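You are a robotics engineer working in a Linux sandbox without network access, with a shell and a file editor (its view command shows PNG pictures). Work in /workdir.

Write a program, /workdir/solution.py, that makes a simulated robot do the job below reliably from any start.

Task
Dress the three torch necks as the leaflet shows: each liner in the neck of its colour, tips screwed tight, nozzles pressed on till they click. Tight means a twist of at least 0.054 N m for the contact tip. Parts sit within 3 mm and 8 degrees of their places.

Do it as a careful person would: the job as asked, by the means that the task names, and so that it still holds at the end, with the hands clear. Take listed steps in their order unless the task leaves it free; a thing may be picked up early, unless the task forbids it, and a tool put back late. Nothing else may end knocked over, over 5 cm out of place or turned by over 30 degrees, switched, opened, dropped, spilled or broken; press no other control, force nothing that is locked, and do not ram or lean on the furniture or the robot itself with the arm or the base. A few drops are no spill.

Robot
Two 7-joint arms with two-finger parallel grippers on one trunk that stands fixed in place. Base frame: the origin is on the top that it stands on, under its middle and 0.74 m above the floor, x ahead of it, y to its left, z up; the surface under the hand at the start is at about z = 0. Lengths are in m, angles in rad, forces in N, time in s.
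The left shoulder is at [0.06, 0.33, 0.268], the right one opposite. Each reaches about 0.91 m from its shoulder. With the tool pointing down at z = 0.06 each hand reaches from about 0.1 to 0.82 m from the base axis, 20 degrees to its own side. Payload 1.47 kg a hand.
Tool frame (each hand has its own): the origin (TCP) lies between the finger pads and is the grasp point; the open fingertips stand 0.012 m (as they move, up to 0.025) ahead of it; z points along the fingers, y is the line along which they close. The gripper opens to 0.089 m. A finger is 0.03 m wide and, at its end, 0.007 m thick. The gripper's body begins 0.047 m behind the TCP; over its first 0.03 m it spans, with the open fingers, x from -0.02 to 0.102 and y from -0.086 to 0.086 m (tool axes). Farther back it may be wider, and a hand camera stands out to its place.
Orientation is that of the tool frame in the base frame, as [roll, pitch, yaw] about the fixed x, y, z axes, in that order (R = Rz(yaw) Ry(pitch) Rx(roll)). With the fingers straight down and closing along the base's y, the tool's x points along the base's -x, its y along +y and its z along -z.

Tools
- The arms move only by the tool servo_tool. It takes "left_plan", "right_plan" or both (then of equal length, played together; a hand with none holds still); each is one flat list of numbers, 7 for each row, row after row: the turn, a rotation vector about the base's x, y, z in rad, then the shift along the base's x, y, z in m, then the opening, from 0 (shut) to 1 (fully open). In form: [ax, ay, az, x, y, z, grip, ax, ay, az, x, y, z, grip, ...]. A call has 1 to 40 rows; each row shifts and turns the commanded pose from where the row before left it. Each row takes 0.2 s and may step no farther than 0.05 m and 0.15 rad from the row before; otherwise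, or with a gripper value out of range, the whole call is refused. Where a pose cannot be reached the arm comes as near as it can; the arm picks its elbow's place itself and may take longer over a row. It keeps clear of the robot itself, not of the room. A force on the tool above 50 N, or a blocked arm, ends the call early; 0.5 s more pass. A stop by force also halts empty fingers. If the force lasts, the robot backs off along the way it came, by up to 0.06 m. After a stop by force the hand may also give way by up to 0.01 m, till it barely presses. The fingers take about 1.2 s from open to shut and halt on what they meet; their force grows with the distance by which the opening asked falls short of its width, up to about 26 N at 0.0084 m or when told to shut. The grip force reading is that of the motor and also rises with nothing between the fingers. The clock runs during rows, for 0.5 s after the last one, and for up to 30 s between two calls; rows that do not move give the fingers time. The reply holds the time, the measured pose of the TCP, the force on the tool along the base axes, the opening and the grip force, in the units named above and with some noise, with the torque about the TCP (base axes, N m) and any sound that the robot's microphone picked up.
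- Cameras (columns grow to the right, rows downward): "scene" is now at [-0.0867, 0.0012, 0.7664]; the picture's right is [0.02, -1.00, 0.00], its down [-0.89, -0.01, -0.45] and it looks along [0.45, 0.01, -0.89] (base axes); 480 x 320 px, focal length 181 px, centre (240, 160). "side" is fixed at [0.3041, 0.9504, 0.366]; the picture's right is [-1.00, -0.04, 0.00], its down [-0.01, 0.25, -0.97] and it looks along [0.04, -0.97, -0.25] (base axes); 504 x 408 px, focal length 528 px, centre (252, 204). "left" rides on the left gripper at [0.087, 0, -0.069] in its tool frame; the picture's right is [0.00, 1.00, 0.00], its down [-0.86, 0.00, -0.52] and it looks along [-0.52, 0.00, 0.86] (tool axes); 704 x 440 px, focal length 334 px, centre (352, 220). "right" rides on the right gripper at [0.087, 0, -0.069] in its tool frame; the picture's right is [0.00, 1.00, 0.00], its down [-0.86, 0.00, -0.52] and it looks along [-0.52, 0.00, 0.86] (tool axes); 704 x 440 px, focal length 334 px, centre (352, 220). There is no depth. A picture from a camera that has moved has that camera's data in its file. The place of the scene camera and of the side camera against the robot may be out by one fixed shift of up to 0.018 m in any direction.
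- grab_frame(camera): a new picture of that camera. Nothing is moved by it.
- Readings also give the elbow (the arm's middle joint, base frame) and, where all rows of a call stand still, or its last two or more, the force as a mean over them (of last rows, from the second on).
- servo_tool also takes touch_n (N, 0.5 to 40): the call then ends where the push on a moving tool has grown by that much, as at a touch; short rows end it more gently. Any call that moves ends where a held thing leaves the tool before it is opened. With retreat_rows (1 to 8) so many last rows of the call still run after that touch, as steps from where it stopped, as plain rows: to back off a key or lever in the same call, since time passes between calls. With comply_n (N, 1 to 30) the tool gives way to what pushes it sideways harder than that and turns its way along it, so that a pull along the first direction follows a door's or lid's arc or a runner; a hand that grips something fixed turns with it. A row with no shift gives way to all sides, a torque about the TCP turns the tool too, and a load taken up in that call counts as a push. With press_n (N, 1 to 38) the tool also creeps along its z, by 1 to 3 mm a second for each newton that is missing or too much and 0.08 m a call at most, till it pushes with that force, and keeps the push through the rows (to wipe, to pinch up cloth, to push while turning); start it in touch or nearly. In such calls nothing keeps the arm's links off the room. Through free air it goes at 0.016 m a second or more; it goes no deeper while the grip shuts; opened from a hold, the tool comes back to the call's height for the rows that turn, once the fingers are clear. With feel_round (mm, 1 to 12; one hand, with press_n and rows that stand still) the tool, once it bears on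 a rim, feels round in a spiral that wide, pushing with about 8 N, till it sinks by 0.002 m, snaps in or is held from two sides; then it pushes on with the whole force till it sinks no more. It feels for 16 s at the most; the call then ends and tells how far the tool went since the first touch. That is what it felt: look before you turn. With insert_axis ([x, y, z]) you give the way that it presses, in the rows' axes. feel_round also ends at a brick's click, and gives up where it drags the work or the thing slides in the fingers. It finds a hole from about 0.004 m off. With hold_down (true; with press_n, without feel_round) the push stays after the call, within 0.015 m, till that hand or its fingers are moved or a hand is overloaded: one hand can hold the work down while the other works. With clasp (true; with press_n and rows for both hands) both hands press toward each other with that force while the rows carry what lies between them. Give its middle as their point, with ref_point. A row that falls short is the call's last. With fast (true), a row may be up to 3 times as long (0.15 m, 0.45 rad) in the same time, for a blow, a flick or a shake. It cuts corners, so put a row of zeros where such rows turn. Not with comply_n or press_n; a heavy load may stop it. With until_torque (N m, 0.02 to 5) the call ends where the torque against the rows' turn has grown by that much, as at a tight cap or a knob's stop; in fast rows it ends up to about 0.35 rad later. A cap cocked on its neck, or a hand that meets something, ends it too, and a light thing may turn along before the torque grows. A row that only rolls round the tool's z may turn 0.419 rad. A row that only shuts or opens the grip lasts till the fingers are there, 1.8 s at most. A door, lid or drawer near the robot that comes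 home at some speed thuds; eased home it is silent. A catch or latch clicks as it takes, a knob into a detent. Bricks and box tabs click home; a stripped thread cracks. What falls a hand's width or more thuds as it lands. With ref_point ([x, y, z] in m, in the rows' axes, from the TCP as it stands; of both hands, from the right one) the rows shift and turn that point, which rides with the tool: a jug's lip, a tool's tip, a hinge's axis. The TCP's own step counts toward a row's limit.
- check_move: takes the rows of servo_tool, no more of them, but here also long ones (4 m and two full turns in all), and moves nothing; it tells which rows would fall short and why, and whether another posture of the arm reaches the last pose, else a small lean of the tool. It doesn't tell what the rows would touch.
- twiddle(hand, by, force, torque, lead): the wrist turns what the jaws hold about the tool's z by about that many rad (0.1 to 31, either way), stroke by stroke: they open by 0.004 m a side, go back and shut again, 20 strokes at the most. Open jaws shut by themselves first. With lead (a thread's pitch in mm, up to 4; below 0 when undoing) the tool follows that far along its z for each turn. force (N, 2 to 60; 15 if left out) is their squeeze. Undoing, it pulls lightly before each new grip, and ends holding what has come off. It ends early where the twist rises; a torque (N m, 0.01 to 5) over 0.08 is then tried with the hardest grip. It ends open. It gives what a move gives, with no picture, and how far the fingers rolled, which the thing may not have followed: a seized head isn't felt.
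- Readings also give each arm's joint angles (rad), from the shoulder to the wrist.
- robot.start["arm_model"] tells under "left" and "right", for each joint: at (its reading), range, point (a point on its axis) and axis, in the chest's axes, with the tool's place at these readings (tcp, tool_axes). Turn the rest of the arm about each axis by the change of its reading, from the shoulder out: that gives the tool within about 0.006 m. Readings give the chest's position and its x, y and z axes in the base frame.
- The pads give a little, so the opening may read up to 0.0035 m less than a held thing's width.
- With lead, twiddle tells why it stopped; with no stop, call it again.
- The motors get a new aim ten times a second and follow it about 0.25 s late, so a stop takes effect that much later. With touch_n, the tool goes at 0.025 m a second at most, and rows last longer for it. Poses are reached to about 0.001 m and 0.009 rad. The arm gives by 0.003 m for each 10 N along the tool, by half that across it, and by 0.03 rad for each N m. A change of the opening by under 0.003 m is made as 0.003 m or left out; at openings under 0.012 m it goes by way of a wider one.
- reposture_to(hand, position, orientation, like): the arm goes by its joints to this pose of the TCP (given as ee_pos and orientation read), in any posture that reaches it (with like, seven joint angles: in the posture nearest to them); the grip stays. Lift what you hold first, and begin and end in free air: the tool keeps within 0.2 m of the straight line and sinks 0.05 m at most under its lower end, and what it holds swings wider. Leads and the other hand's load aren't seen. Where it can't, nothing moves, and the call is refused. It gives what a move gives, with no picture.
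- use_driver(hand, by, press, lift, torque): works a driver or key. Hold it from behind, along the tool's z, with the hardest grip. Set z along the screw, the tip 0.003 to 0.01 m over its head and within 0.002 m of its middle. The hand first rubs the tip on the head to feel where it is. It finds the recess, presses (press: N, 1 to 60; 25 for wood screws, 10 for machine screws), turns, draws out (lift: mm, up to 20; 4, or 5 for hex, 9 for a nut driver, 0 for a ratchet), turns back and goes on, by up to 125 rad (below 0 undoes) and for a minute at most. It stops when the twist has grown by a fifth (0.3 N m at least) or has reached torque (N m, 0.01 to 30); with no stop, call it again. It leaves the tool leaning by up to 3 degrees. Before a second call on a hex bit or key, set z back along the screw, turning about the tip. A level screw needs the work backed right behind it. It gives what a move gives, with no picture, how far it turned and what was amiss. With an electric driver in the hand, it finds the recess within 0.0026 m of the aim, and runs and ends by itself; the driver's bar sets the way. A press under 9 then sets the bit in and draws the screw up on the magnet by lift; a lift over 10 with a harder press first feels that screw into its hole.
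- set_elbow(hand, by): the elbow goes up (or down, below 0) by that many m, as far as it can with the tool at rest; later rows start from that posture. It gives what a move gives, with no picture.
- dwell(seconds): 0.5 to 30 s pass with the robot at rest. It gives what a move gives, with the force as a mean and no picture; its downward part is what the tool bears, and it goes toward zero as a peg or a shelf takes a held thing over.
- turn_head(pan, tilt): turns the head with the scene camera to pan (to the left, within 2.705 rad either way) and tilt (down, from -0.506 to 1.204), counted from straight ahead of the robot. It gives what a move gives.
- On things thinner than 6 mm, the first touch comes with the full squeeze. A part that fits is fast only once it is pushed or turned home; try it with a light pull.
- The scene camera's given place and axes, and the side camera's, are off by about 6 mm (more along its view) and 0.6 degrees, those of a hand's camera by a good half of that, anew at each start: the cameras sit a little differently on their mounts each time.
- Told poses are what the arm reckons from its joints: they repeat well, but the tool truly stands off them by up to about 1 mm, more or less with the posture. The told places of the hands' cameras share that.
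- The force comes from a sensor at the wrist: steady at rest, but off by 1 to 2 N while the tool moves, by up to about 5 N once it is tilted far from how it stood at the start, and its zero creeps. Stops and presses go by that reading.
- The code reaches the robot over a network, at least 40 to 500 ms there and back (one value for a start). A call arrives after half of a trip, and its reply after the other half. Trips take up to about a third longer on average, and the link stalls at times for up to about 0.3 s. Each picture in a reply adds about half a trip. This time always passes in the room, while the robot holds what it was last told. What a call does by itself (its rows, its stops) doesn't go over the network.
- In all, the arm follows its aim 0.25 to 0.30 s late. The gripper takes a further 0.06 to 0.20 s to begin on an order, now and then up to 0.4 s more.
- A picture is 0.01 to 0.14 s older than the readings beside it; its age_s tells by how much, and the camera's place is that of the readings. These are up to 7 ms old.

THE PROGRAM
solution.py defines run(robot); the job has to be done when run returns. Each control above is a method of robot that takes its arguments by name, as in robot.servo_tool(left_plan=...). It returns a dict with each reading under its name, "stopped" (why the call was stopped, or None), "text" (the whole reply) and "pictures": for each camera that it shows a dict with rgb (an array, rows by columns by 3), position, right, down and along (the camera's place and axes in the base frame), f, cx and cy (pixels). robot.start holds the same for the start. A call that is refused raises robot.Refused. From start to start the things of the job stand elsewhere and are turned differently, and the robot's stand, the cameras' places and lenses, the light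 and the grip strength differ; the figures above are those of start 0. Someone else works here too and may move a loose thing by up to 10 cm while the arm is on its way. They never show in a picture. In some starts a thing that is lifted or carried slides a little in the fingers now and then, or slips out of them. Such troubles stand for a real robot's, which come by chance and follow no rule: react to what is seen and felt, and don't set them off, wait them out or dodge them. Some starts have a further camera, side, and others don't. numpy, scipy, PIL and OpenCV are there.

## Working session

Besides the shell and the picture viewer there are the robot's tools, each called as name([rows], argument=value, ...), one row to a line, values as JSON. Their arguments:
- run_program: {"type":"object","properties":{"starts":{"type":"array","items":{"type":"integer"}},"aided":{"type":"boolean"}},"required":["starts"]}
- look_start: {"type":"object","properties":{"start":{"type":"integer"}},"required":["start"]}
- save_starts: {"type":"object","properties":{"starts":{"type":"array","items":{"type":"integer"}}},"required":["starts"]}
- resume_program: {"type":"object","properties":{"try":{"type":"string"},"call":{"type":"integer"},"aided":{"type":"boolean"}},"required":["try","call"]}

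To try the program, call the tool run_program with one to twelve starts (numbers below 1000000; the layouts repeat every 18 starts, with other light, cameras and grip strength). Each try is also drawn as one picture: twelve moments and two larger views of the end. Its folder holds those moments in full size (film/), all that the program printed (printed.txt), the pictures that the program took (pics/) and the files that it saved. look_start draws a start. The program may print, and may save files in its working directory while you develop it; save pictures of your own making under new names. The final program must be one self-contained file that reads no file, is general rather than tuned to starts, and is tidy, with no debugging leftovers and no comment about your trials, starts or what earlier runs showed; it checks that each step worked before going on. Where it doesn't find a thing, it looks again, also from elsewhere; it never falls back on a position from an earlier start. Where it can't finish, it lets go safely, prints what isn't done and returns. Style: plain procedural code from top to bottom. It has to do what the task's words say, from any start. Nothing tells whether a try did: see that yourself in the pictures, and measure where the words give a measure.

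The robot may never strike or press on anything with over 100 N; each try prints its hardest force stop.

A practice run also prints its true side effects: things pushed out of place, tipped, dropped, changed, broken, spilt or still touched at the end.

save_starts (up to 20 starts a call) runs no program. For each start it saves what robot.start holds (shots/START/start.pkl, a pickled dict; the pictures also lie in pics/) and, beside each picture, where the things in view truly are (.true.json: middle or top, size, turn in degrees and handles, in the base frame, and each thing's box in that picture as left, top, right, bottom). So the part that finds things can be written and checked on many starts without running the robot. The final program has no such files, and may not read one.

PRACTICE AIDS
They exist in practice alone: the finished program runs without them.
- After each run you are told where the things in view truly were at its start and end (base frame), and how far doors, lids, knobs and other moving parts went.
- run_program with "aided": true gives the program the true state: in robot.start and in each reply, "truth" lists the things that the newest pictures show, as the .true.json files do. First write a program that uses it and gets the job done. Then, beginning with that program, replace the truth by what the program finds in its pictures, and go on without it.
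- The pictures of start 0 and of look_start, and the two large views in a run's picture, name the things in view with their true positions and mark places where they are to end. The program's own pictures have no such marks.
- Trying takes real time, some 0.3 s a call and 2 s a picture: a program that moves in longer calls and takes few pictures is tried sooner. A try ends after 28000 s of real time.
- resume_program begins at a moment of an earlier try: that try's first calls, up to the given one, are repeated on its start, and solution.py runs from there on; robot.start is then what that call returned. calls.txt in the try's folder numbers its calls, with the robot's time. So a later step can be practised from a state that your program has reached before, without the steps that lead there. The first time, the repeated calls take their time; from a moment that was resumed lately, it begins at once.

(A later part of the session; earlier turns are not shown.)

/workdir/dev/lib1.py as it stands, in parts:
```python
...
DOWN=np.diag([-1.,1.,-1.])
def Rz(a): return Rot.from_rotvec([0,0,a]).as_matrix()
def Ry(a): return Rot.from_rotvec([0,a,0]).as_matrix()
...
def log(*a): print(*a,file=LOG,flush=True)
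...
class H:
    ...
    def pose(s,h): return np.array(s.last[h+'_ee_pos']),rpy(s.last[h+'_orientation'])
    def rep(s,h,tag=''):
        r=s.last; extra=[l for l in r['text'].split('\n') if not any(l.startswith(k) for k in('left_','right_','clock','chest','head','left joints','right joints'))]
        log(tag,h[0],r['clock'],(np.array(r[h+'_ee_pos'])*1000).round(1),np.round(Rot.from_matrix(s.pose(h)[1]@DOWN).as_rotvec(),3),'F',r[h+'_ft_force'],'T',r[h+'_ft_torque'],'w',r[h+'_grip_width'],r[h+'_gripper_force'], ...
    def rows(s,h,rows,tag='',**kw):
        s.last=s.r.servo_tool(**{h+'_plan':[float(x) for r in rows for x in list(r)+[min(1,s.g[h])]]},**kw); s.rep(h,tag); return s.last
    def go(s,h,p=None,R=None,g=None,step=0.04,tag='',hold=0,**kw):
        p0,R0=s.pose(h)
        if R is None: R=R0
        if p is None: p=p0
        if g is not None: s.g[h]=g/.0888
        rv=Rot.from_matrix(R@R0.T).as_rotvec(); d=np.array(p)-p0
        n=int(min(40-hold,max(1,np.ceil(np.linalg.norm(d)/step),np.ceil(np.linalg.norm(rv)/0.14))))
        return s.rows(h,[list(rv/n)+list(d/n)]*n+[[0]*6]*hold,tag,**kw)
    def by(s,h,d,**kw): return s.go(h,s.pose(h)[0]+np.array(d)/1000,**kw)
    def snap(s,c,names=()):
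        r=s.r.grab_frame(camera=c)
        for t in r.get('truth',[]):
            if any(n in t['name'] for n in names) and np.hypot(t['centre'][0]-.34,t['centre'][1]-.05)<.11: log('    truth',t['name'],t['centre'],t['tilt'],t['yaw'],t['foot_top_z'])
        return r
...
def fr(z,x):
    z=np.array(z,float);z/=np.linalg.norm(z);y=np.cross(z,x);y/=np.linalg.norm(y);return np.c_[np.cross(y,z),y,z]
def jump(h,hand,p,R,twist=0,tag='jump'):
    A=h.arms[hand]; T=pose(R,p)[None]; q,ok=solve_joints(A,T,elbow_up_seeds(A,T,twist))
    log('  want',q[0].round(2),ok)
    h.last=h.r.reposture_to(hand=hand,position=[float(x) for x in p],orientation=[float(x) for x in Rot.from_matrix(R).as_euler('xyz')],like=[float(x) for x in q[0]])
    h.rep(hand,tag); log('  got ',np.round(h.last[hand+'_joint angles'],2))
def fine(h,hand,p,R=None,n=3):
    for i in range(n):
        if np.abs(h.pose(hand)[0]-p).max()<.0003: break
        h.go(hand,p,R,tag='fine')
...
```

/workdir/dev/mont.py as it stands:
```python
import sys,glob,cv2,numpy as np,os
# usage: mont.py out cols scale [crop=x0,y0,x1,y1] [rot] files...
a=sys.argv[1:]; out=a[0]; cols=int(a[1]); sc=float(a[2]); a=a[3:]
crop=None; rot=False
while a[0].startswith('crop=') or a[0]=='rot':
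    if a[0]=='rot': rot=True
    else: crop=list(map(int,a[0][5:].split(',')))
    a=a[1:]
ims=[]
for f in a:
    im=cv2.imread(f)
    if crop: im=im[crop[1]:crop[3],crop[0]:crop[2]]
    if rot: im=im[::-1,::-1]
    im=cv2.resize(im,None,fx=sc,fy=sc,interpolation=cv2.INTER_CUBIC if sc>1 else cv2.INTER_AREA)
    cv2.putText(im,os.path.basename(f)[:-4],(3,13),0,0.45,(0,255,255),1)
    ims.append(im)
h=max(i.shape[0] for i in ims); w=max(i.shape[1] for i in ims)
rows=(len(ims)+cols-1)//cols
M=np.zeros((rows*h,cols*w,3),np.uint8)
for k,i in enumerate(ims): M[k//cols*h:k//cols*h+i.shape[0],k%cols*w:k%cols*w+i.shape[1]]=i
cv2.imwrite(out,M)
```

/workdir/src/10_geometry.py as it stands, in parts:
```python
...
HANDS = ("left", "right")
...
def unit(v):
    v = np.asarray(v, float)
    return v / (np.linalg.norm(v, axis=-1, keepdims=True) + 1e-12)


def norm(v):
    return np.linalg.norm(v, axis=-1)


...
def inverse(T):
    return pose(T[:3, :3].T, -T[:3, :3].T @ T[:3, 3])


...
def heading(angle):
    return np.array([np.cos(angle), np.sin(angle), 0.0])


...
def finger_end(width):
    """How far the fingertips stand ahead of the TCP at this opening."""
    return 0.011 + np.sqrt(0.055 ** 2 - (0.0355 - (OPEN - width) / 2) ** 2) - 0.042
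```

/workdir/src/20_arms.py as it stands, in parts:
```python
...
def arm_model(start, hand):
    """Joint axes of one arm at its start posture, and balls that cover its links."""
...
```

```bash
cd /workdir; cat > dev/exp6.py <<'EOF'

def where(h,name,near):
    T=[t for t in h.last['truth'] if name in t['name']]
    t=min(T,key=lambda t:np.linalg.norm(np.array(t['centre'])-near)); log('   T',t['name'],t['centre'],t['tilt'],t['yaw'],t['foot_top_z']); return np.array(t['centre'])
def run(robot):
    h=H(robot); L='left'; R='right'; h.arms={k:arm_model(robot.start,k) for k in HANDS}
    N=np.array([.340,.050,.127]); Ro=Rz(1.0)@Ry(-.7)@DOWN
    jump(h,R,[.27,-.06,.19],Ro)
    for name,p,w,ztip,hgt in (('red wire',[.405,.25,.004],.005,.040,.05),('ring',[.235,.213,0],.023,.003,.012),('diffuser',[.465,.307,0],.02,.003,.014)):
        p=np.array(p); Rg=DOWN if name!='diffuser' else Rz(-.4)@DOWN
        z=ztip+finger_end(w)+.001
        jump(h,L,[p[0],p[1],.2],Rg); h.go(L,[p[0],p[1],z+.04],Rg,w+.016); h.snap(L); where(h,name,p) if 0 else 0
        h.go(L,[p[0],p[1],z],Rg,step=.02); fine(h,L,np.array([p[0],p[1],z]),Rg); h.go(L,g=0,tag='grip'); h.snap(L)
        off=h.pose(L)[0][2]-p[2]
        h.go(L,[p[0],p[1],.15+off],Rg,step=.02); h.snap(L); where(h,name,h.pose(L)[0])
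        t=N+[0,0,off+.008]
        h.go(L,t+[0,0,.015],DOWN); h.go(L,t,DOWN); fine(h,L,t,DOWN); h.snap(L); h.snap(R); where(h,name,N)
        h.by(L,[0,0,-18],step=.0005,touch_n=3,tag='in'); h.snap(R); where(h,name,N)
        if h.last['stopped']:
            h.rows(L,[[0]*6]*5,press_n=5,feel_round=3,tag='feel'); where(h,name,N)
        goal={'red wire':.129-.036,'ring':.091,'diffuser':.103}[name]+off
        h.go(L,h.pose(L)[0]*[1,1,0]+[0,0,goal],step=.002,touch_n=4,tag='down'); h.snap(R); where(h,name,N)
        h.go(L,g=w+.012,hold=4,tag='open'); h.snap(R); h.snap(L); where(h,name,N)
        h.go(L,N+[0,0,.09],DOWN); h.snap(R); h.snap(L); where(h,name,N)
    for name,c,yaw,r,ln,wd in (('tip',[.261,-.163,.006],114,.006,.037,.012),('nozzle',[.109,-.220,.013],-59,.012,.054,.024)):
        if name=='nozzle': c,yaw=[.361,-.248,.013],172
        jump(h,L,[.33,.3,.25],Rz(-1)@DOWN)
        a=heading(np.radians(yaw)); base=np.array(c)-a*ln/2
        Rg=fr(-Z,-a); p=base+a*((.013 if name=='tip' else .024)-.016); p[2]=.0262 if name=='tip' else .028
        jump(h,R,p+[0,0,.12],Rg); h.go(R,p+[0,0,.03],Rg,wd+.018); h.snap(R); h.go(R,p,Rg); h.go(R,g=0,tag='grip'); h.snap(R)
        G=inverse(pose(h.pose(R)[1],h.pose(R)[0]))@pose(fr(a,Z),base)
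        h.by(R,[0,0,60],step=.02); h.snap(R); where(h,name,p)
        a2=unit([0,1,1]); P=pose(fr(a2,[0,-1,1]),[.3,-.12,.22]); TA=P@inverse(G)
        jump(h,R,TA[:3,3],TA[:3,:3]); where(h,name,P[:3,3])
        e=.0155 if name=='tip' else .0265
        RB=fr(-a2,-X); pB=P[:3,3]+a2*(e+.025)
        jump(h,L,pB+a2*.08,RB); h.go(L,g=wd+.016); h.snap(L); h.snap(R)
        h.go(L,pB+a2*.02,RB); h.snap(L); h.go(L,pB,RB,step=.002,touch_n=5); h.snap(L); h.snap(R)
        h.go(L,g=0,tag='grip'); h.rep(R)
        h.go(R,g=wd+.018,hold=2); h.rep(L); h.go(R,h.pose(R)[0]-TA[:3,2]*.06); h.snap(L); h.snap(R); where(h,name,P[:3,3])
        h.go(R,[.26,-.16,.22]); jump(h,L,N+[0,0,.12],DOWN)
        jump(h,R,[.27,-.06,.19],Ro); h.go(R,g=.0888)
        top=0 if name=='tip' else .028
        t=N+[0,0,e+.025+.008+top]
        h.go(L,t,DOWN); fine(h,L,t,DOWN); h.snap(L); h.snap(R); q=where(h,name,N)
        t[:2]+=N[:2]-q[:2]; fine(h,L,t,DOWN); h.snap(L); h.snap(R); q=where(h,name,N)
        if name=='tip':
            h.by(L,[0,0,-16],step=.0004,touch_n=4,tag='in'); h.snap(R); where(h,name,N)
            h.rows(L,[[0]*6]*5,press_n=5,tag='press'); where(h,name,N)
            for i in range(2):
                h.last=robot.twiddle(hand=L,by=28,lead=1.0,torque=.08); h.rep(L,'twiddle'); where(h,name,N)
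        else:
            h.by(L,[0,0,-40],step=.001,touch_n=4,tag='in'); h.snap(R); where(h,name,N)
            h.by(L,[0,0,-30],step=.001,touch_n=4,tag='in'); h.snap(R); where(h,name,N)
            for f in (5,10,15,20,25):
                h.rows(L,[[0]*6]*5,press_n=f,tag='press'); where(h,name,N)
            h.snap(R)
            h.by(L,[0,0,8],step=.0004,touch_n=5,tag='pull'); where(h,name,N)
            h.go(L,g=.04,hold=4,tag='open'); where(h,name,N)
        h.snap(R); h.snap(L)
        h.by(L,[0,0,70]); h.snap(R); h.snap(L)
EOF
cat src/10_geometry.py src/20_arms.py dev/lib1.py dev/exp6.py > solution.py
```

```text
(no output)
```

run_program(starts=[18], aided=true)

```text
start 18: the program ran to its end; ended at 281 s after 190 calls; force stops 0; side effects: none; picture: runs/006_start18/film.png
truly, at the start (base frame, m): blue wire liner middle [0.405, 0.3, 0.029], turned -90.0 degrees; insulator ring middle [0.471, -0.028, 0.006], turned 171.0 degrees; gas diffuser middle [0.512, 0.34, 0.007], turned 4.0 degrees; red wire liner middle [0.405, 0.25, 0.029], turned -90.0 degrees; insulator ring middle [0.235, 0.213, 0.006], turned 19.0 degrees; gas diffuser middle [0.465, 0.307, 0.007], turned 158.0 degrees; yellow wire liner middle [0.405, 0.35, 0.029], turned -90.0 degrees; insulator ring middle [0.254, 0.375, 0.006], turned 44.0 degrees; gas diffuser middle [0.474, 0.145, 0.007], turned 175.0 degrees; contact tip middle [0.183, 0.0, 0.006], turned -104.0 degrees; plated nozzle middle [0.361, -0.248, 0.013], turned 172.0 degrees; contact tip middle [0.261, -0.163, 0.006], turned 114.0 degrees; plated nozzle middle [0.109, -0.22, 0.013], turned -59.0 degrees; contact tip middle [0.18, -0.356, 0.006], turned -160.0 degrees; plated nozzle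 middle [0.293, 0.012, 0.013], turned 71.0 degrees; leaflet middle [0.614, 0.065, 0.133], turned -87.0 degrees
truly, at the end (base frame, m): blue wire liner middle [0.405, 0.3, 0.029], turned -90.0 degrees; insulator ring middle [0.471, -0.028, 0.006], turned 171.0 degrees; gas diffuser middle [0.512, 0.34, 0.007], turned 4.0 degrees; red wire liner middle [0.34, 0.05, 0.117], turned -90.0 degrees; insulator ring middle [0.19, 0.175, 0.006], turned 14.0 degrees; gas diffuser middle [0.339, 0.05, 0.099], turned -161.0 degrees; yellow wire liner middle [0.405, 0.35, 0.029], turned -90.0 degrees; insulator ring middle [0.254, 0.375, 0.006], turned 44.0 degrees; gas diffuser middle [0.474, 0.145, 0.007], turned 175.0 degrees; contact tip middle [0.183, 0.0, 0.006], turned -104.0 degrees; plated nozzle middle [0.34, 0.05, 0.119], turned -90.0 degrees; contact tip middle [0.282, -0.184, 0.006], turned 34.0 degrees; plated nozzle middle [0.109, -0.22, 0.013], turned -59.0 degrees; contact tip middle [0.18, -0.356, 0.006], turned -160.0 degrees; plated nozzle middle [0.293, 0.012, 0.013], turned 71.0 degrees; leaflet middle [0.614, 0.065, 0.133], turned -87.0 degrees
```

```bash
cd /workdir; cut -c1-330 runs/006_start18/log.txt | grep -v -E "^fine|want|got " | sed -e "s/'joints allow[^']*'//" -e 's/ T \[[^]]*\]//' | cut -c1-260 | head -150
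```

```text
jump r 6.7 [269.9 -60.2 189.5] [ 0.353 -0.638  0.956] F [0.1, 0.0, -0.1] w 0.0887 0.1 
jump l 8.9 [405.3 250.5 200.3] [-0.001  0.002  0.002] F [0.0, 0.0, 0.1] w 0.0887 0.0 
 l 11.0 [404.3 249.4 104.5] [ 0.004 -0.004  0.002] F [0.0, 0.3, -0.1] w 0.0216 0.0 
 l 12.6 [405.7 250.3  64.7] [-0.005  0.005  0.002] F [-0.2, 0.1, -0.1] w 0.0216 0.0 
grip l 16.1 [404.7 250.1  64.5] [-0.004 -0.003  0.002] F [0.1, 0.3, 0.3] w 0.0048 26.1 
 l 18.9 [404.5 251.  210.2] [0.004 0.    0.002] F [0.2, -0.1, -0.3] w 0.0048 26.6 
   T red wire liner [0.405, 0.251, 0.175] 0 -90.0 [0.15, 0.2]
 l 21.2 [339.8  49.1 211.2] [0.002 0.002 0.004] F [0.4, -0.1, -0.3] w 0.0048 26.4 
 l 22.2 [339.9  50.5 195.5] [ 0.002 -0.    -0.007] F [0.0, -0.4, -0.1] w 0.0048 26.3 
   T red wire liner [0.341, 0.05, 0.16] 0 -90.0 [0.135, 0.185]
in l 33.8 [339.9  49.5 177.1] [-0.001  0.    -0.006] F [0.2, -0.1, 0.0] w 0.0048 26.0 
   T red wire liner [0.341, 0.05, 0.142] 0 -90.0 [0.117, 0.167]
down l 37.4 [340.1  49.2 153.6] [-0.001  0.    -0.006] F [0.0, 0.3, 0.3] w 0.0048 26.2 
   T red wire liner [0.341, 0.05, 0.118] 0 -90.0 [0.093, 0.143]
open l 39.7 [340.   49.3 152.9] [-0.001  0.    -0.006] F [0.4, -0.1, 0.1] w 0.0168 0.0 
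   T red wire liner [0.34, 0.05, 0.117] 0 -91.0 [0.092, 0.142]
 l 41.7 [340.   50.4 217.4] [0.004 0.002 0.002] F [0.3, -0.5, 0.2] w 0.0168 0.0 
   T red wire liner [0.34, 0.05, 0.117] 0 -91.0 [0.092, 0.142]
jump l 44.2 [235.2 213.4 199.7] [-0.    -0.002  0.004] F [0.7, -0.6, 0.3] w 0.0168 0.0 
 l 45.9 [234.7 212.5  68.3] [ 0.004  0.004 -0.005] F [0.0, 0.3, 0.1] w 0.0388 0.1 
 l 47.6 [234.6 213.   27.3] [-0.002 -0.002  0.004] F [-0.2, 0.0, -0.1] w 0.0388 0.1 
grip l 52.3 [235.2 213.5  28.1] [-0.004 -0.006  0.004] F [0.1, -0.2, -0.2] w 0.0 21.8 
 l 55.2 [234.5 213.  178. ] [ 0.001 -0.    -0.006] F [-0.2, -0.4, -0.2] w 0.0 22.6 
   T insulator ring [0.19, 0.175, 0.006] 0 14.0 [0.0, 0.012]
 l 57.4 [340.1  49.5 177.5] [0.008 0.009 0.004] F [0.4, -0.2, -0.2] w 0.0 22.8 
 l 58.4 [341.3  49.3 167.3] [-0.006 -0.005 -0.006] F [-0.7, 1.1, 7.8] w 0.0 22.0 
   T insulator ring [0.471, -0.028, 0.006] 0 171.0 [0.0, 0.012]
in l 63.6 [341.1  48.8 167.5] [-0.002 -0.001 -0.002] F [-0.2, 0.8, 2.5] w 0.0 22.5 ["stopped in row 4 (left hand): the force on the tool changed by as much as was asked; the commanded pose now lies on the row's line, as far along as the tool got"]
   T insulator ring [0.471, -0.028, 0.006] 0 171.0 [0.0, 0.012]
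feel l 81.1 [340.   45.1 167.3] [-0.002 -0.003 -0.002] F [0.8, 1.4, 4.4] w 0.0 22.5 ['the left tool went since the first touch: [-0.001, -0.0037, 0.0]']
   T insulator ring [0.471, -0.028, 0.006] 0 171.0 [0.0, 0.012]
down l 82.5 [339.9  44.8 167.5] [ 0.    -0.001 -0.002] F [1.0, 0.7, 1.3] w 0.0 22.6 ["stopped in row 3 (left hand): the force on the tool changed by as much as was asked; the commanded pose now lies on the row's line, as far along as the tool got"]
   T insulator ring [0.471, -0.028, 0.006] 0 171.0 [0.0, 0.012]
open l 85.2 [338.9  45.4 167.3] [-0.002 -0.001 -0.002] F [0.0, -0.1, -0.2] w 0.0348 0.0 
   T insulator ring [0.471, -0.028, 0.006] 0 171.0 [0.0, 0.012]
 l 87.1 [339.5  50.3 217.1] [-0.002 -0.001 -0.002] F [0.0, -0.3, 0.0] w 0.0348 0.1 
   T insulator ring [0.471, -0.028, 0.006] 0 171.0 [0.0, 0.012]
jump l 94.6 [464.8 306.8 200.1] [-0.001  0.002 -0.402] F [0.4, 0.2, 0.2] w 0.0348 0.1 
 l 96.2 [465.5 307.4  68.4] [-0.001  0.002 -0.402] F [0.2, 0.1, 0.5] w 0.0348 0.0 
 l 97.9 [464.3 306.8  27.2] [-0.001 -0.004 -0.402] F [0.3, 0.1, 0.4] w 0.0348 0.1 
grip l 102.5 [465.  307.   27.9] [ 0.001 -0.005 -0.402] F [0.1, -0.1, 0.6] w 0.0196 28.2 
 l 105.2 [464.5 306.9 178.3] [-0.001  0.002 -0.402] F [-0.1, -0.3, -0.2] w 0.0196 27.9 
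   T gas diffuser [0.465, 0.307, 0.157] 0 158.0 [0.15, 0.164]
 l 108.9 [340.3  50.3 179.7] [-0.004  0.002 -0.002] F [0.2, 0.1, 0.4] w 0.0192 27.9 
 l 110.6 [339.7  49.4 161.9] [-0.002 -0.005  0.008] F [-0.1, -0.4, -0.4] w 0.0192 28.5 
   T gas diffuser [0.342, 0.05, 0.144] 0 -159.0 [0.137, 0.151]
in l 122.4 [340.1  49.7 145.2] [-0.002 -0.005 -0.002] F [0.2, 0.0, 0.2] w 0.0192 27.5 
   T gas diffuser [0.342, 0.05, 0.126] 0 -159.0 [0.119, 0.133]
down l 124.3 [339.6  49.6 142. ] [-0.002 -0.003 -0.002] F [-1.8, -0.3, 0.2] w 0.0192 27.9 ["stopped in row 4 (left hand): the force on the tool changed by as much as was asked; the commanded pose now lies on the row's line, as far along as the tool got"]
   T gas diffuser [0.341, 0.05, 0.123] 0 -160.0 [0.116, 0.13]
open l 126.9 [339.9  49.6 142.4] [-0.002 -0.003 -0.002] F [0.3, -0.2, 0.0] w 0.0325 0.1 
   T gas diffuser [0.34, 0.05, 0.099] 0 -161.0 [0.092, 0.106]
 l 128.8 [340.5  49.8 181.5] [-0.002 -0.003 -0.002] F [0.1, 0.0, 0.0] w 0.0325 0.0 ["left hand out of reach, approached as far as the arm can: row 2 (row 2: the arm would meet the robot's body; short by 0.036 m and 0.0 rad)"]
   T gas diffuser [0.34, 0.05, 0.099] 0 -161.0 [0.092, 0.106]
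jump l 131.9 [330.1 299.7 249.7] [-0.     0.003 -1.002] F [-0.1, -0.1, 0.3] w 0.0325 0.1 
jump r 134.1 [ 269.6 -183.   146.2] [-0.    -0.001  1.992] F [0.1, -0.1, -0.1] w 0.0887 0.1 
 r 135.4 [ 270.1 -182.6   56.7] [-0.002  0.006  1.992] F [0.3, 0.2, -0.1] w 0.042 1.1 
 r 136.8 [ 268.5 -182.2   25.9] [ 0.004 -0.005  1.981] F [0.2, -0.1, -0.1] w 0.0304 0.0 
grip r 138.4 [ 268.5 -182.1   26. ] [ 0.003 -0.007  1.983] F [0.3, 0.0, 0.0] w 0.0145 27.8 
 r 140.2 [ 269.4 -182.7   85.7] [ 0.001 -0.009  1.983] F [0.2, 0.2, -0.2] w 0.0 18.8 ['stopped in row 3 (right hand): the held thing left the tool; the commanded pose is now the measured one']
   T contact tip [0.282, -0.184, 0.006] 91 34.0 [-0.003, 0.016]
jump r 142.5 [ 299.  -135.4  232.8] [ 0.618 -0.622  1.471] F [0.6, -0.2, -0.2] w 0.0 23.0 
   T contact tip [0.282, -0.184, 0.006] 91 34.0 [-0.003, 0.016]
jump l 149.2 [299.9 -34.9 305.1] [-0.782 -0.001  0.002] F [-0.3, 0.4, -0.1] w 0.0325 0.1 
 l 150.4 [300.  -34.8 305.3] [-0.782 -0.001  0.003] F [-0.4, 0.5, 0.0] w 0.0284 0.0 
 l 152.3 [300.6 -77.4 262.4] [-0.784  0.004 -0.005] F [0.6, 0.3, 0.1] w 0.0284 0.0 
 l 155.4 [298.7 -92.  248.6] [-0.793 -0.001  0.003] F [0.4, 0.2, 0.3] w 0.0284 0.0 
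grip l 157.7 [299.1 -91.8 248.8] [-0.793 -0.002  0.005] F [0.5, 0.2, 0.3] w 0.0 20.9 
 r 157.7 [ 299.3 -135.7  232.9] [ 0.619 -0.62   1.472] F [0.4, -0.1, -0.2] w 0.0 23.1 
 r 159.7 [ 299.3 -135.7  232.8] [ 0.619 -0.62   1.472] F [0.5, -0.2, -0.2] w 0.0299 0.0 
 l 159.7 [299.  -91.8 248.7] [-0.793 -0.002  0.005] F [0.4, 0.2, 0.2] w 0.0 21.0 
 r 160.9 [ 298.6 -178.6  274.8] [ 0.616 -0.623  1.47 ] F [0.7, -0.1, -0.4] w 0.0299 0.0 
   T contact tip [0.282, -0.184, 0.006] 91 34.0 [-0.003, 0.016]
 r 162.8 [ 260.4 -159.7  220. ] [ 0.618 -0.622  1.471] F [0.4, -0.1, -0.3] w 0.0299 0.0 
jump l 165.0 [340.7  50.  247.4] [0.001 0.002 0.002] F [0.1, -0.2, 0.4] w 0.0 21.0 
jump r 167.6 [270.3 -60.5 189.5] [ 0.346 -0.637  0.956] F [0.2, -0.2, -0.4] w 0.0299 0.1 
 r 169.4 [269.9 -59.8 189.7] [ 0.346 -0.637  0.956] F [0.2, -0.1, -0.4] w 0.0887 0.1 
 l 170.6 [339.4  50.3 175.2] [0.001 0.002 0.002] F [0.2, -0.1, 0.1] w 0.0 20.9 
   T contact tip [0.183, 0.0, 0.006] 91 -104.0 [0.0, 0.013]
   T contact tip [0.183, 0.0, 0.006] 91 -104.0 [0.0, 0.013]
in l 187.5 [496.9  99.8 159.5] [ 0.002  0.003 -0.004] F [-0.1, -0.1, 0.4] w 0.0 20.6 
   T contact tip [0.183, 0.0, 0.006] 91 -104.0 [0.0, 0.013]
press l 189.7 [497.  100.7 149.7] [ 0.001  0.003 -0.004] F [-0.1, -0.2, 0.3] w 0.0 21.2 
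   T contact tip [0.183, 0.0, 0.006] 91 -104.0 [0.0, 0.013]
twiddle l 191.9 [497.  100.6 150. ] [ 0.001  0.003 -0.004] F [0.0, -0.3, 0.3] w 0.0 20.9 ['fingers rolled: 0.0', 'strokes: 0', 'stopped: the jaws are shut, and hold nothing']
   T contact tip [0.183, 0.0, 0.006] 91 -104.0 [0.0, 0.013]
twiddle l 194.2 [497.  100.6 150. ] [ 0.001  0.003 -0.004] F [-0.1, -0.2, 0.2] w 0.0 20.9 ['fingers rolled: 0.0', 'strokes: 0', 'stopped: the jaws are shut, and hold nothing']
   T contact tip [0.183, 0.0, 0.006] 91 -104.0 [0.0, 0.013]
 l 196.1 [497.3 100.6 219.2] [ 0.001  0.002 -0.004] F [0.3, -0.3, 0.4] w 0.0 21.4 
jump l 203.3 [330.1 299.8 249.8] [-0.002 -0.005 -1.001] F [0.2, 0.1, -0.1] w 0.0 20.8 
jump r 207.1 [ 380.  -250.3  147.8] [-0.003  0.001  3.001] F [0.2, 0.0, 0.0] w 0.0887 0.0 
 r 209.0 [ 379.5 -250.8   58.3] [0.008 0.002 3.001] F [0.1, -0.1, -0.2] w 0.0423 0.1 
 r 210.4 [ 380.3 -250.5   28.2] [-0.004  0.001  3.009] F [0.1, -0.2, 0.0] w 0.0423 0.0 
grip r 212.0 [ 379.7 -251.1   27.9] [-0.004  0.001  3.009] F [0.0, -0.1, -0.2] w 0.0257 27.8 
 r 213.7 [ 379.8 -250.9   88.1] [-0.004  0.001  3.009] F [0.3, -0.2, -0.5] w 0.0257 28.0 
   T plated nozzle [0.361, -0.249, 0.073] 90 -103.0 [0.06, 0.086]
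jump r 216.2 [ 299.5 -124.8  235.9] [ 0.615 -0.613  1.493] F [0.3, -0.2, -0.7] w 0.0257 28.1 
   T plated nozzle [0.299, -0.1, 0.239] 45 -90.0 [0.21, 0.267]
jump l 222.9 [299.9 -27.5 313. ] [-0.786 -0.002 -0.   ] F [0.6, 0.6, 0.0] w 0.0 21.0 
 l 224.5 [300.  -27.4 313. ] [-0.786 -0.003  0.001] F [0.7, 0.4, -0.3] w 0.0399 0.0 
 l 226.4 [300.1 -69.2 270.7] [-0.784 -0.     0.001] F [0.4, 0.5, -0.2] w 0.0399 0.1 
 l 229.7 [300.2 -83.6 256. ] [-0.786 -0.001  0.002] F [-0.1, 0.3, -0.2] w 0.0399 0.0 
grip l 232.1 [300.2 -83.8 256.5] [-0.787 -0.002 -0.   ] F [-0.2, -1.5, 1.9] w 0.0257 27.9 
 r 232.1 [ 299.5 -124.1  235.9] [ 0.613 -0.611  1.493] F [0.8, 1.9, -2.4] w 0.0257 28.2 
 r 233.8 [ 299.5 -125.3  235.6] [ 0.61  -0.613  1.485] F [0.5, -0.2, 0.0] w 0.0417 0.1 
 l 233.8 [300.3 -83.5 255.9] [-0.786 -0.001  0.002] F [0.2, 0.5, 0.4] w 0.0257 28.2 
 r 235.1 [ 299.2 -167.2  278.1] [ 0.608 -0.614  1.484] F [0.6, 0.0, 0.2] w 0.0417 0.0 
   T plated nozzle [0.299, -0.099, 0.238] 45 -90.0 [0.21, 0.266]
 r 237.0 [ 260.6 -160.6  220.7] [ 0.609 -0.614  1.485] F [0.3, -0.1, 0.0] w 0.0417 0.1 
jump l 239.2 [340.3  50.6 247.4] [-0.001 -0.     0.006] F [0.3, -0.1, 0.3] w 0.0257 28.4 
jump r 241.7 [269.7 -59.7 189.7] [ 0.349 -0.64   0.958] F [0.4, -0.3, -0.2] w 0.0417 0.1 
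 r 243.3 [270. -60. 190.] [ 0.35  -0.64   0.959] F [0.3, -0.1, -0.1] w 0.0884 0.1 
 l 244.3 [340.2  49.7 215.2] [-0.002  0.    -0.005] F [0.0, -0.1, 0.2] w 0.0257 27.9 
   T plated nozzle [0.338, 0.05, 0.19] 0 -90.0 [0.163, 0.217]
   T plated nozzle [0.341, 0.051, 0.19] 0 -91.0 [0.162, 0.217]
in l 260.9 [342.5  50.3 174.2] [-0.002  0.    -0.006] F [0.4, -0.1, 0.5] w 0.0257 28.0 
   T plated nozzle [0.341, 0.051, 0.15] 0 -91.0 [0.123, 0.177]
in l 264.9 [342.3  49.3 163.4] [0.002 0.    0.002] F [0.7, -1.0, 0.1] w 0.0257 27.6 ["stopped in row 15 (left hand): the force on the tool changed by as much as was asked; the commanded pose now lies on the row's line, as far along as the tool got"]
   T plated nozzle [0.341, 0.05, 0.139] 1 -90.0 [0.111, 0.166]
press l 267.1 [342.4  49.4 163.2] [-0.001 -0.     0.002] F [-1.4, -0.9, 5.4] w 0.0257 28.0 
   T plated nozzle [0.341, 0.05, 0.139] 1 -90.0 [0.111, 0.166]
press l 268.9 [343.2  49.3 160.5] [-0.001 -0.     0.002] F [-1.9, 0.9, 8.9] w 0.0257 27.9 
   T plated nozzle [0.341, 0.05, 0.136] 3 -90.0 [0.109, 0.164]
press l 270.6 [345.4  48.8 157.7] [ 0.001 -0.005  0.004] F [0.4, 3.0, 14.0] w 0.0257 28.1 
   T plated nozzle [0.344, 0.05, 0.135] 8 -90.0 [0.106, 0.163]
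press l 272.4 [343.7  49.3 146.3] [ 0.001 -0.003  0.004] F [-2.0, 2.4, 11.8] w 0.0257 28.1 ['heard: snap']
   T plated nozzle [0.342, 0.05, 0.124] 6 -90.0 [0.095, 0.152]
press l 274.2 [344.4  49.3 132.3] [-0.002 -0.003  0.004] F [-0.7, 3.6, 14.4] w 0.0257 27.5 
   T plated nozzle [0.34, 0.05, 0.119] 2 -90.0 [0.092, 0.147]
pull l 275.7 [344.3  49.4 132.2] [-0.004 -0.009  0.004] F [3.0, -2.3, 0.2] w 0.0257 28.2 ["stopped in row 2 (left hand): the force on the tool changed by as much as was asked; the commanded pose now lies on the row's line, as far along as the tool got"]
   T plated nozzle [0.34, 0.05, 0.119] 2 -90.0 [0.092, 0.147]
open l 278.1 [342.4  50.1 132.1] [0.004 0.    0.004] F [0.4, 0.1, 0.4] w 0.0399 0.1 
   T plated nozzle [0.34, 0.05, 0.119] 2 -90.0 [0.092, 0.147]
 l 280.0 [342.1  50.5 201.9] [ 0.004 -0.002  0.004] F [0.7, 0.0, 0.2] w 0.0399 0.0 
```

```bash
cd /workdir; ls runs/006_start18/pics | grep png | tr '\n' ' '; 
```

```text
000_left.png 000_right.png 000_scene.png 000_side.png 005_left.png 011_left.png 014_left.png 021_left.png 022_right.png 025_right.png 027_right.png 030_right.png 031_left.png 033_right.png 034_left.png 038_left.png 045_left.png 047_left.png 054_left.png 055_right.png 058_right.png 062_right.png 064_right.png 065_left.png 068_right.png 069_left.png 073_left.png 080_left.png 083_left.png 090_left.png 091_right.png 094_right.png 096_right.png 098_right.png 099_left.png 102_right.png 103_left.png 107_right.png 111_right.png 113_right.png 118_left.png 119_right.png 121_left.png 123_left.png 124_right.png 129_left.png 130_right.png 140_left.png 141_right.png 146_left.png 147_right.png 150_right.png 154_right.png 155_left.png 157_right.png 158_left.png 163_right.png 166_right.png 168_right.png 173_left.png 174_right.png 176_left.png 179_left.png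 180_right.png 184_left.png 185_right.png 195_left.png 196_right.png 200_left.png 201_right.png 204_right.png 206_right.png 212_right.png 216_right.png 217_left.png 219_right.png 220_left.png 
```

```bash
cd /workdir/runs/006_start18/pics; python ../../../dev/mont.py ../../../v/m.png 5 1.5 crop=250,60,450,380 022_right.png 030_right.png 091_right.png 096_right.png 102_right.png 196_right.png 201_right.png 204_right.png 206_right.png 219_right.png
```

```text
(no output)
```

View /workdir/v/m.png

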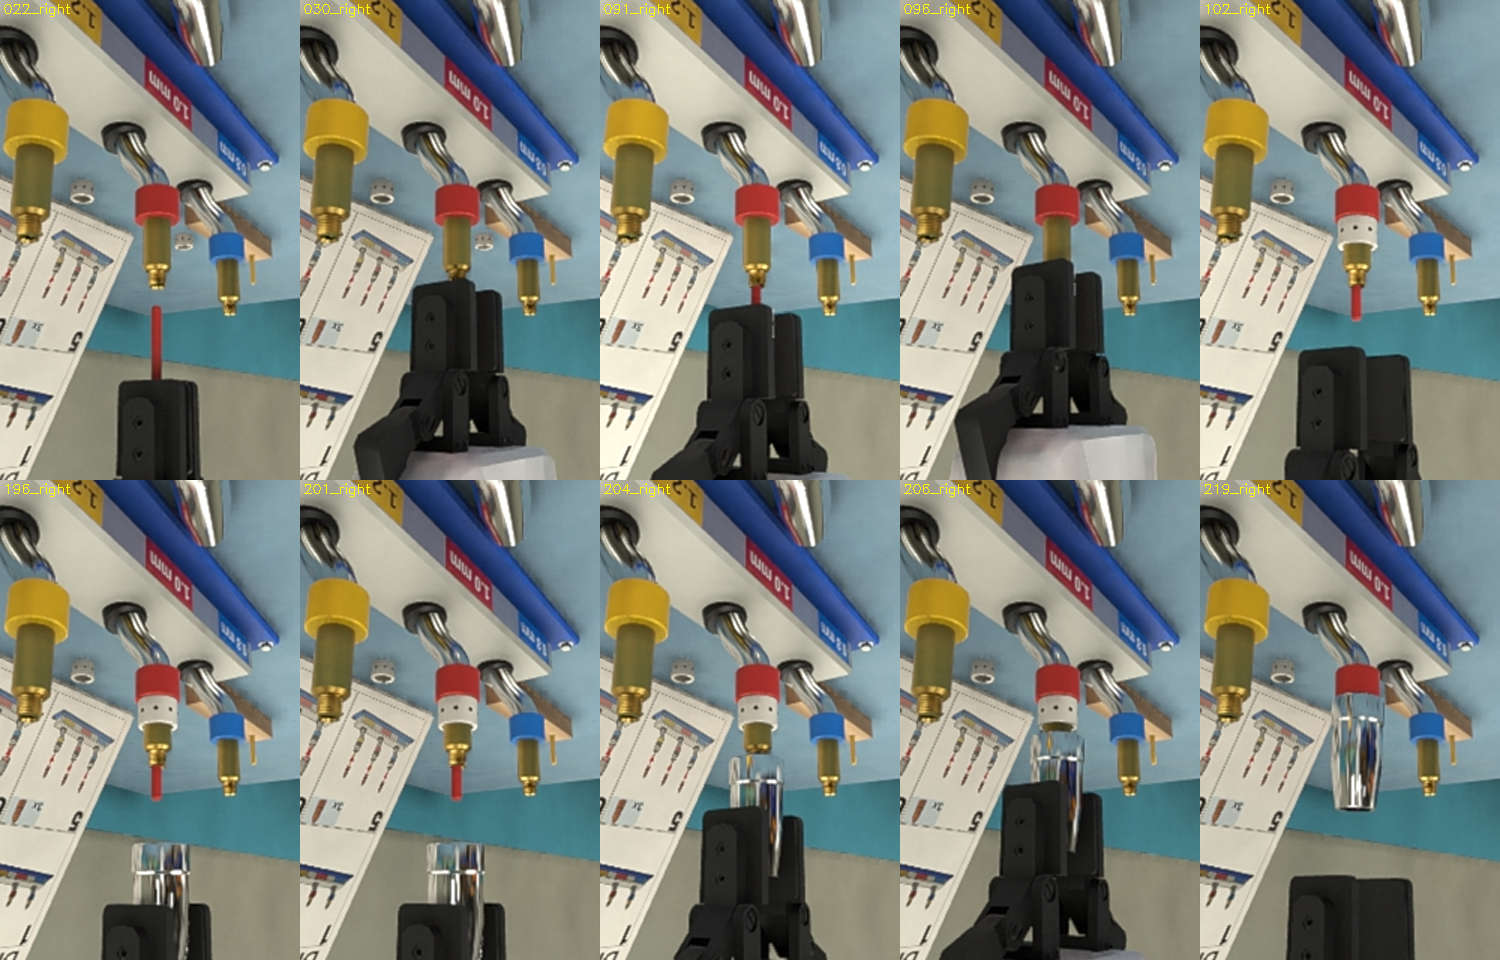

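```bash
cd /workdir
ls runs/006_start18/pics | tail -4; cat runs/006_start18/pics/219_right.json; echo; head -c 700 runs/006_start18/pics/219_right.true.json; echo; head -5 runs/006_start18/calls.txt | cut -c1-200
python dev/mont.py v/m.png 4 0.55 $(for i in 1 2 3 4 5 6 7 8 9 10 11 12 13 14 15 16; do echo shots/$i/pics/000_right.png; done)
```

```text
219_right.json
219_right.png
220_left.json
220_left.png
{"position": [0.2095, -0.1535, 0.1875], "right": [-0.8423, 0.539, -0.0005], "down": [0.173, 0.2711, 0.9469], "along": [0.5105, 0.7975, -0.3216], "f": 333.6, "cx": 352.0, "cy": 220.0, "age_s": 0.027}

1 6.7 s reposture_to
2 8.9 s reposture_to
3 11.0 s servo_tool
4 11.2 s grab_frame
5 12.6 s servo_toolhead: cannot open 'runs/006_start18/pics/219_right.true.json' for reading: No such file or directory
```

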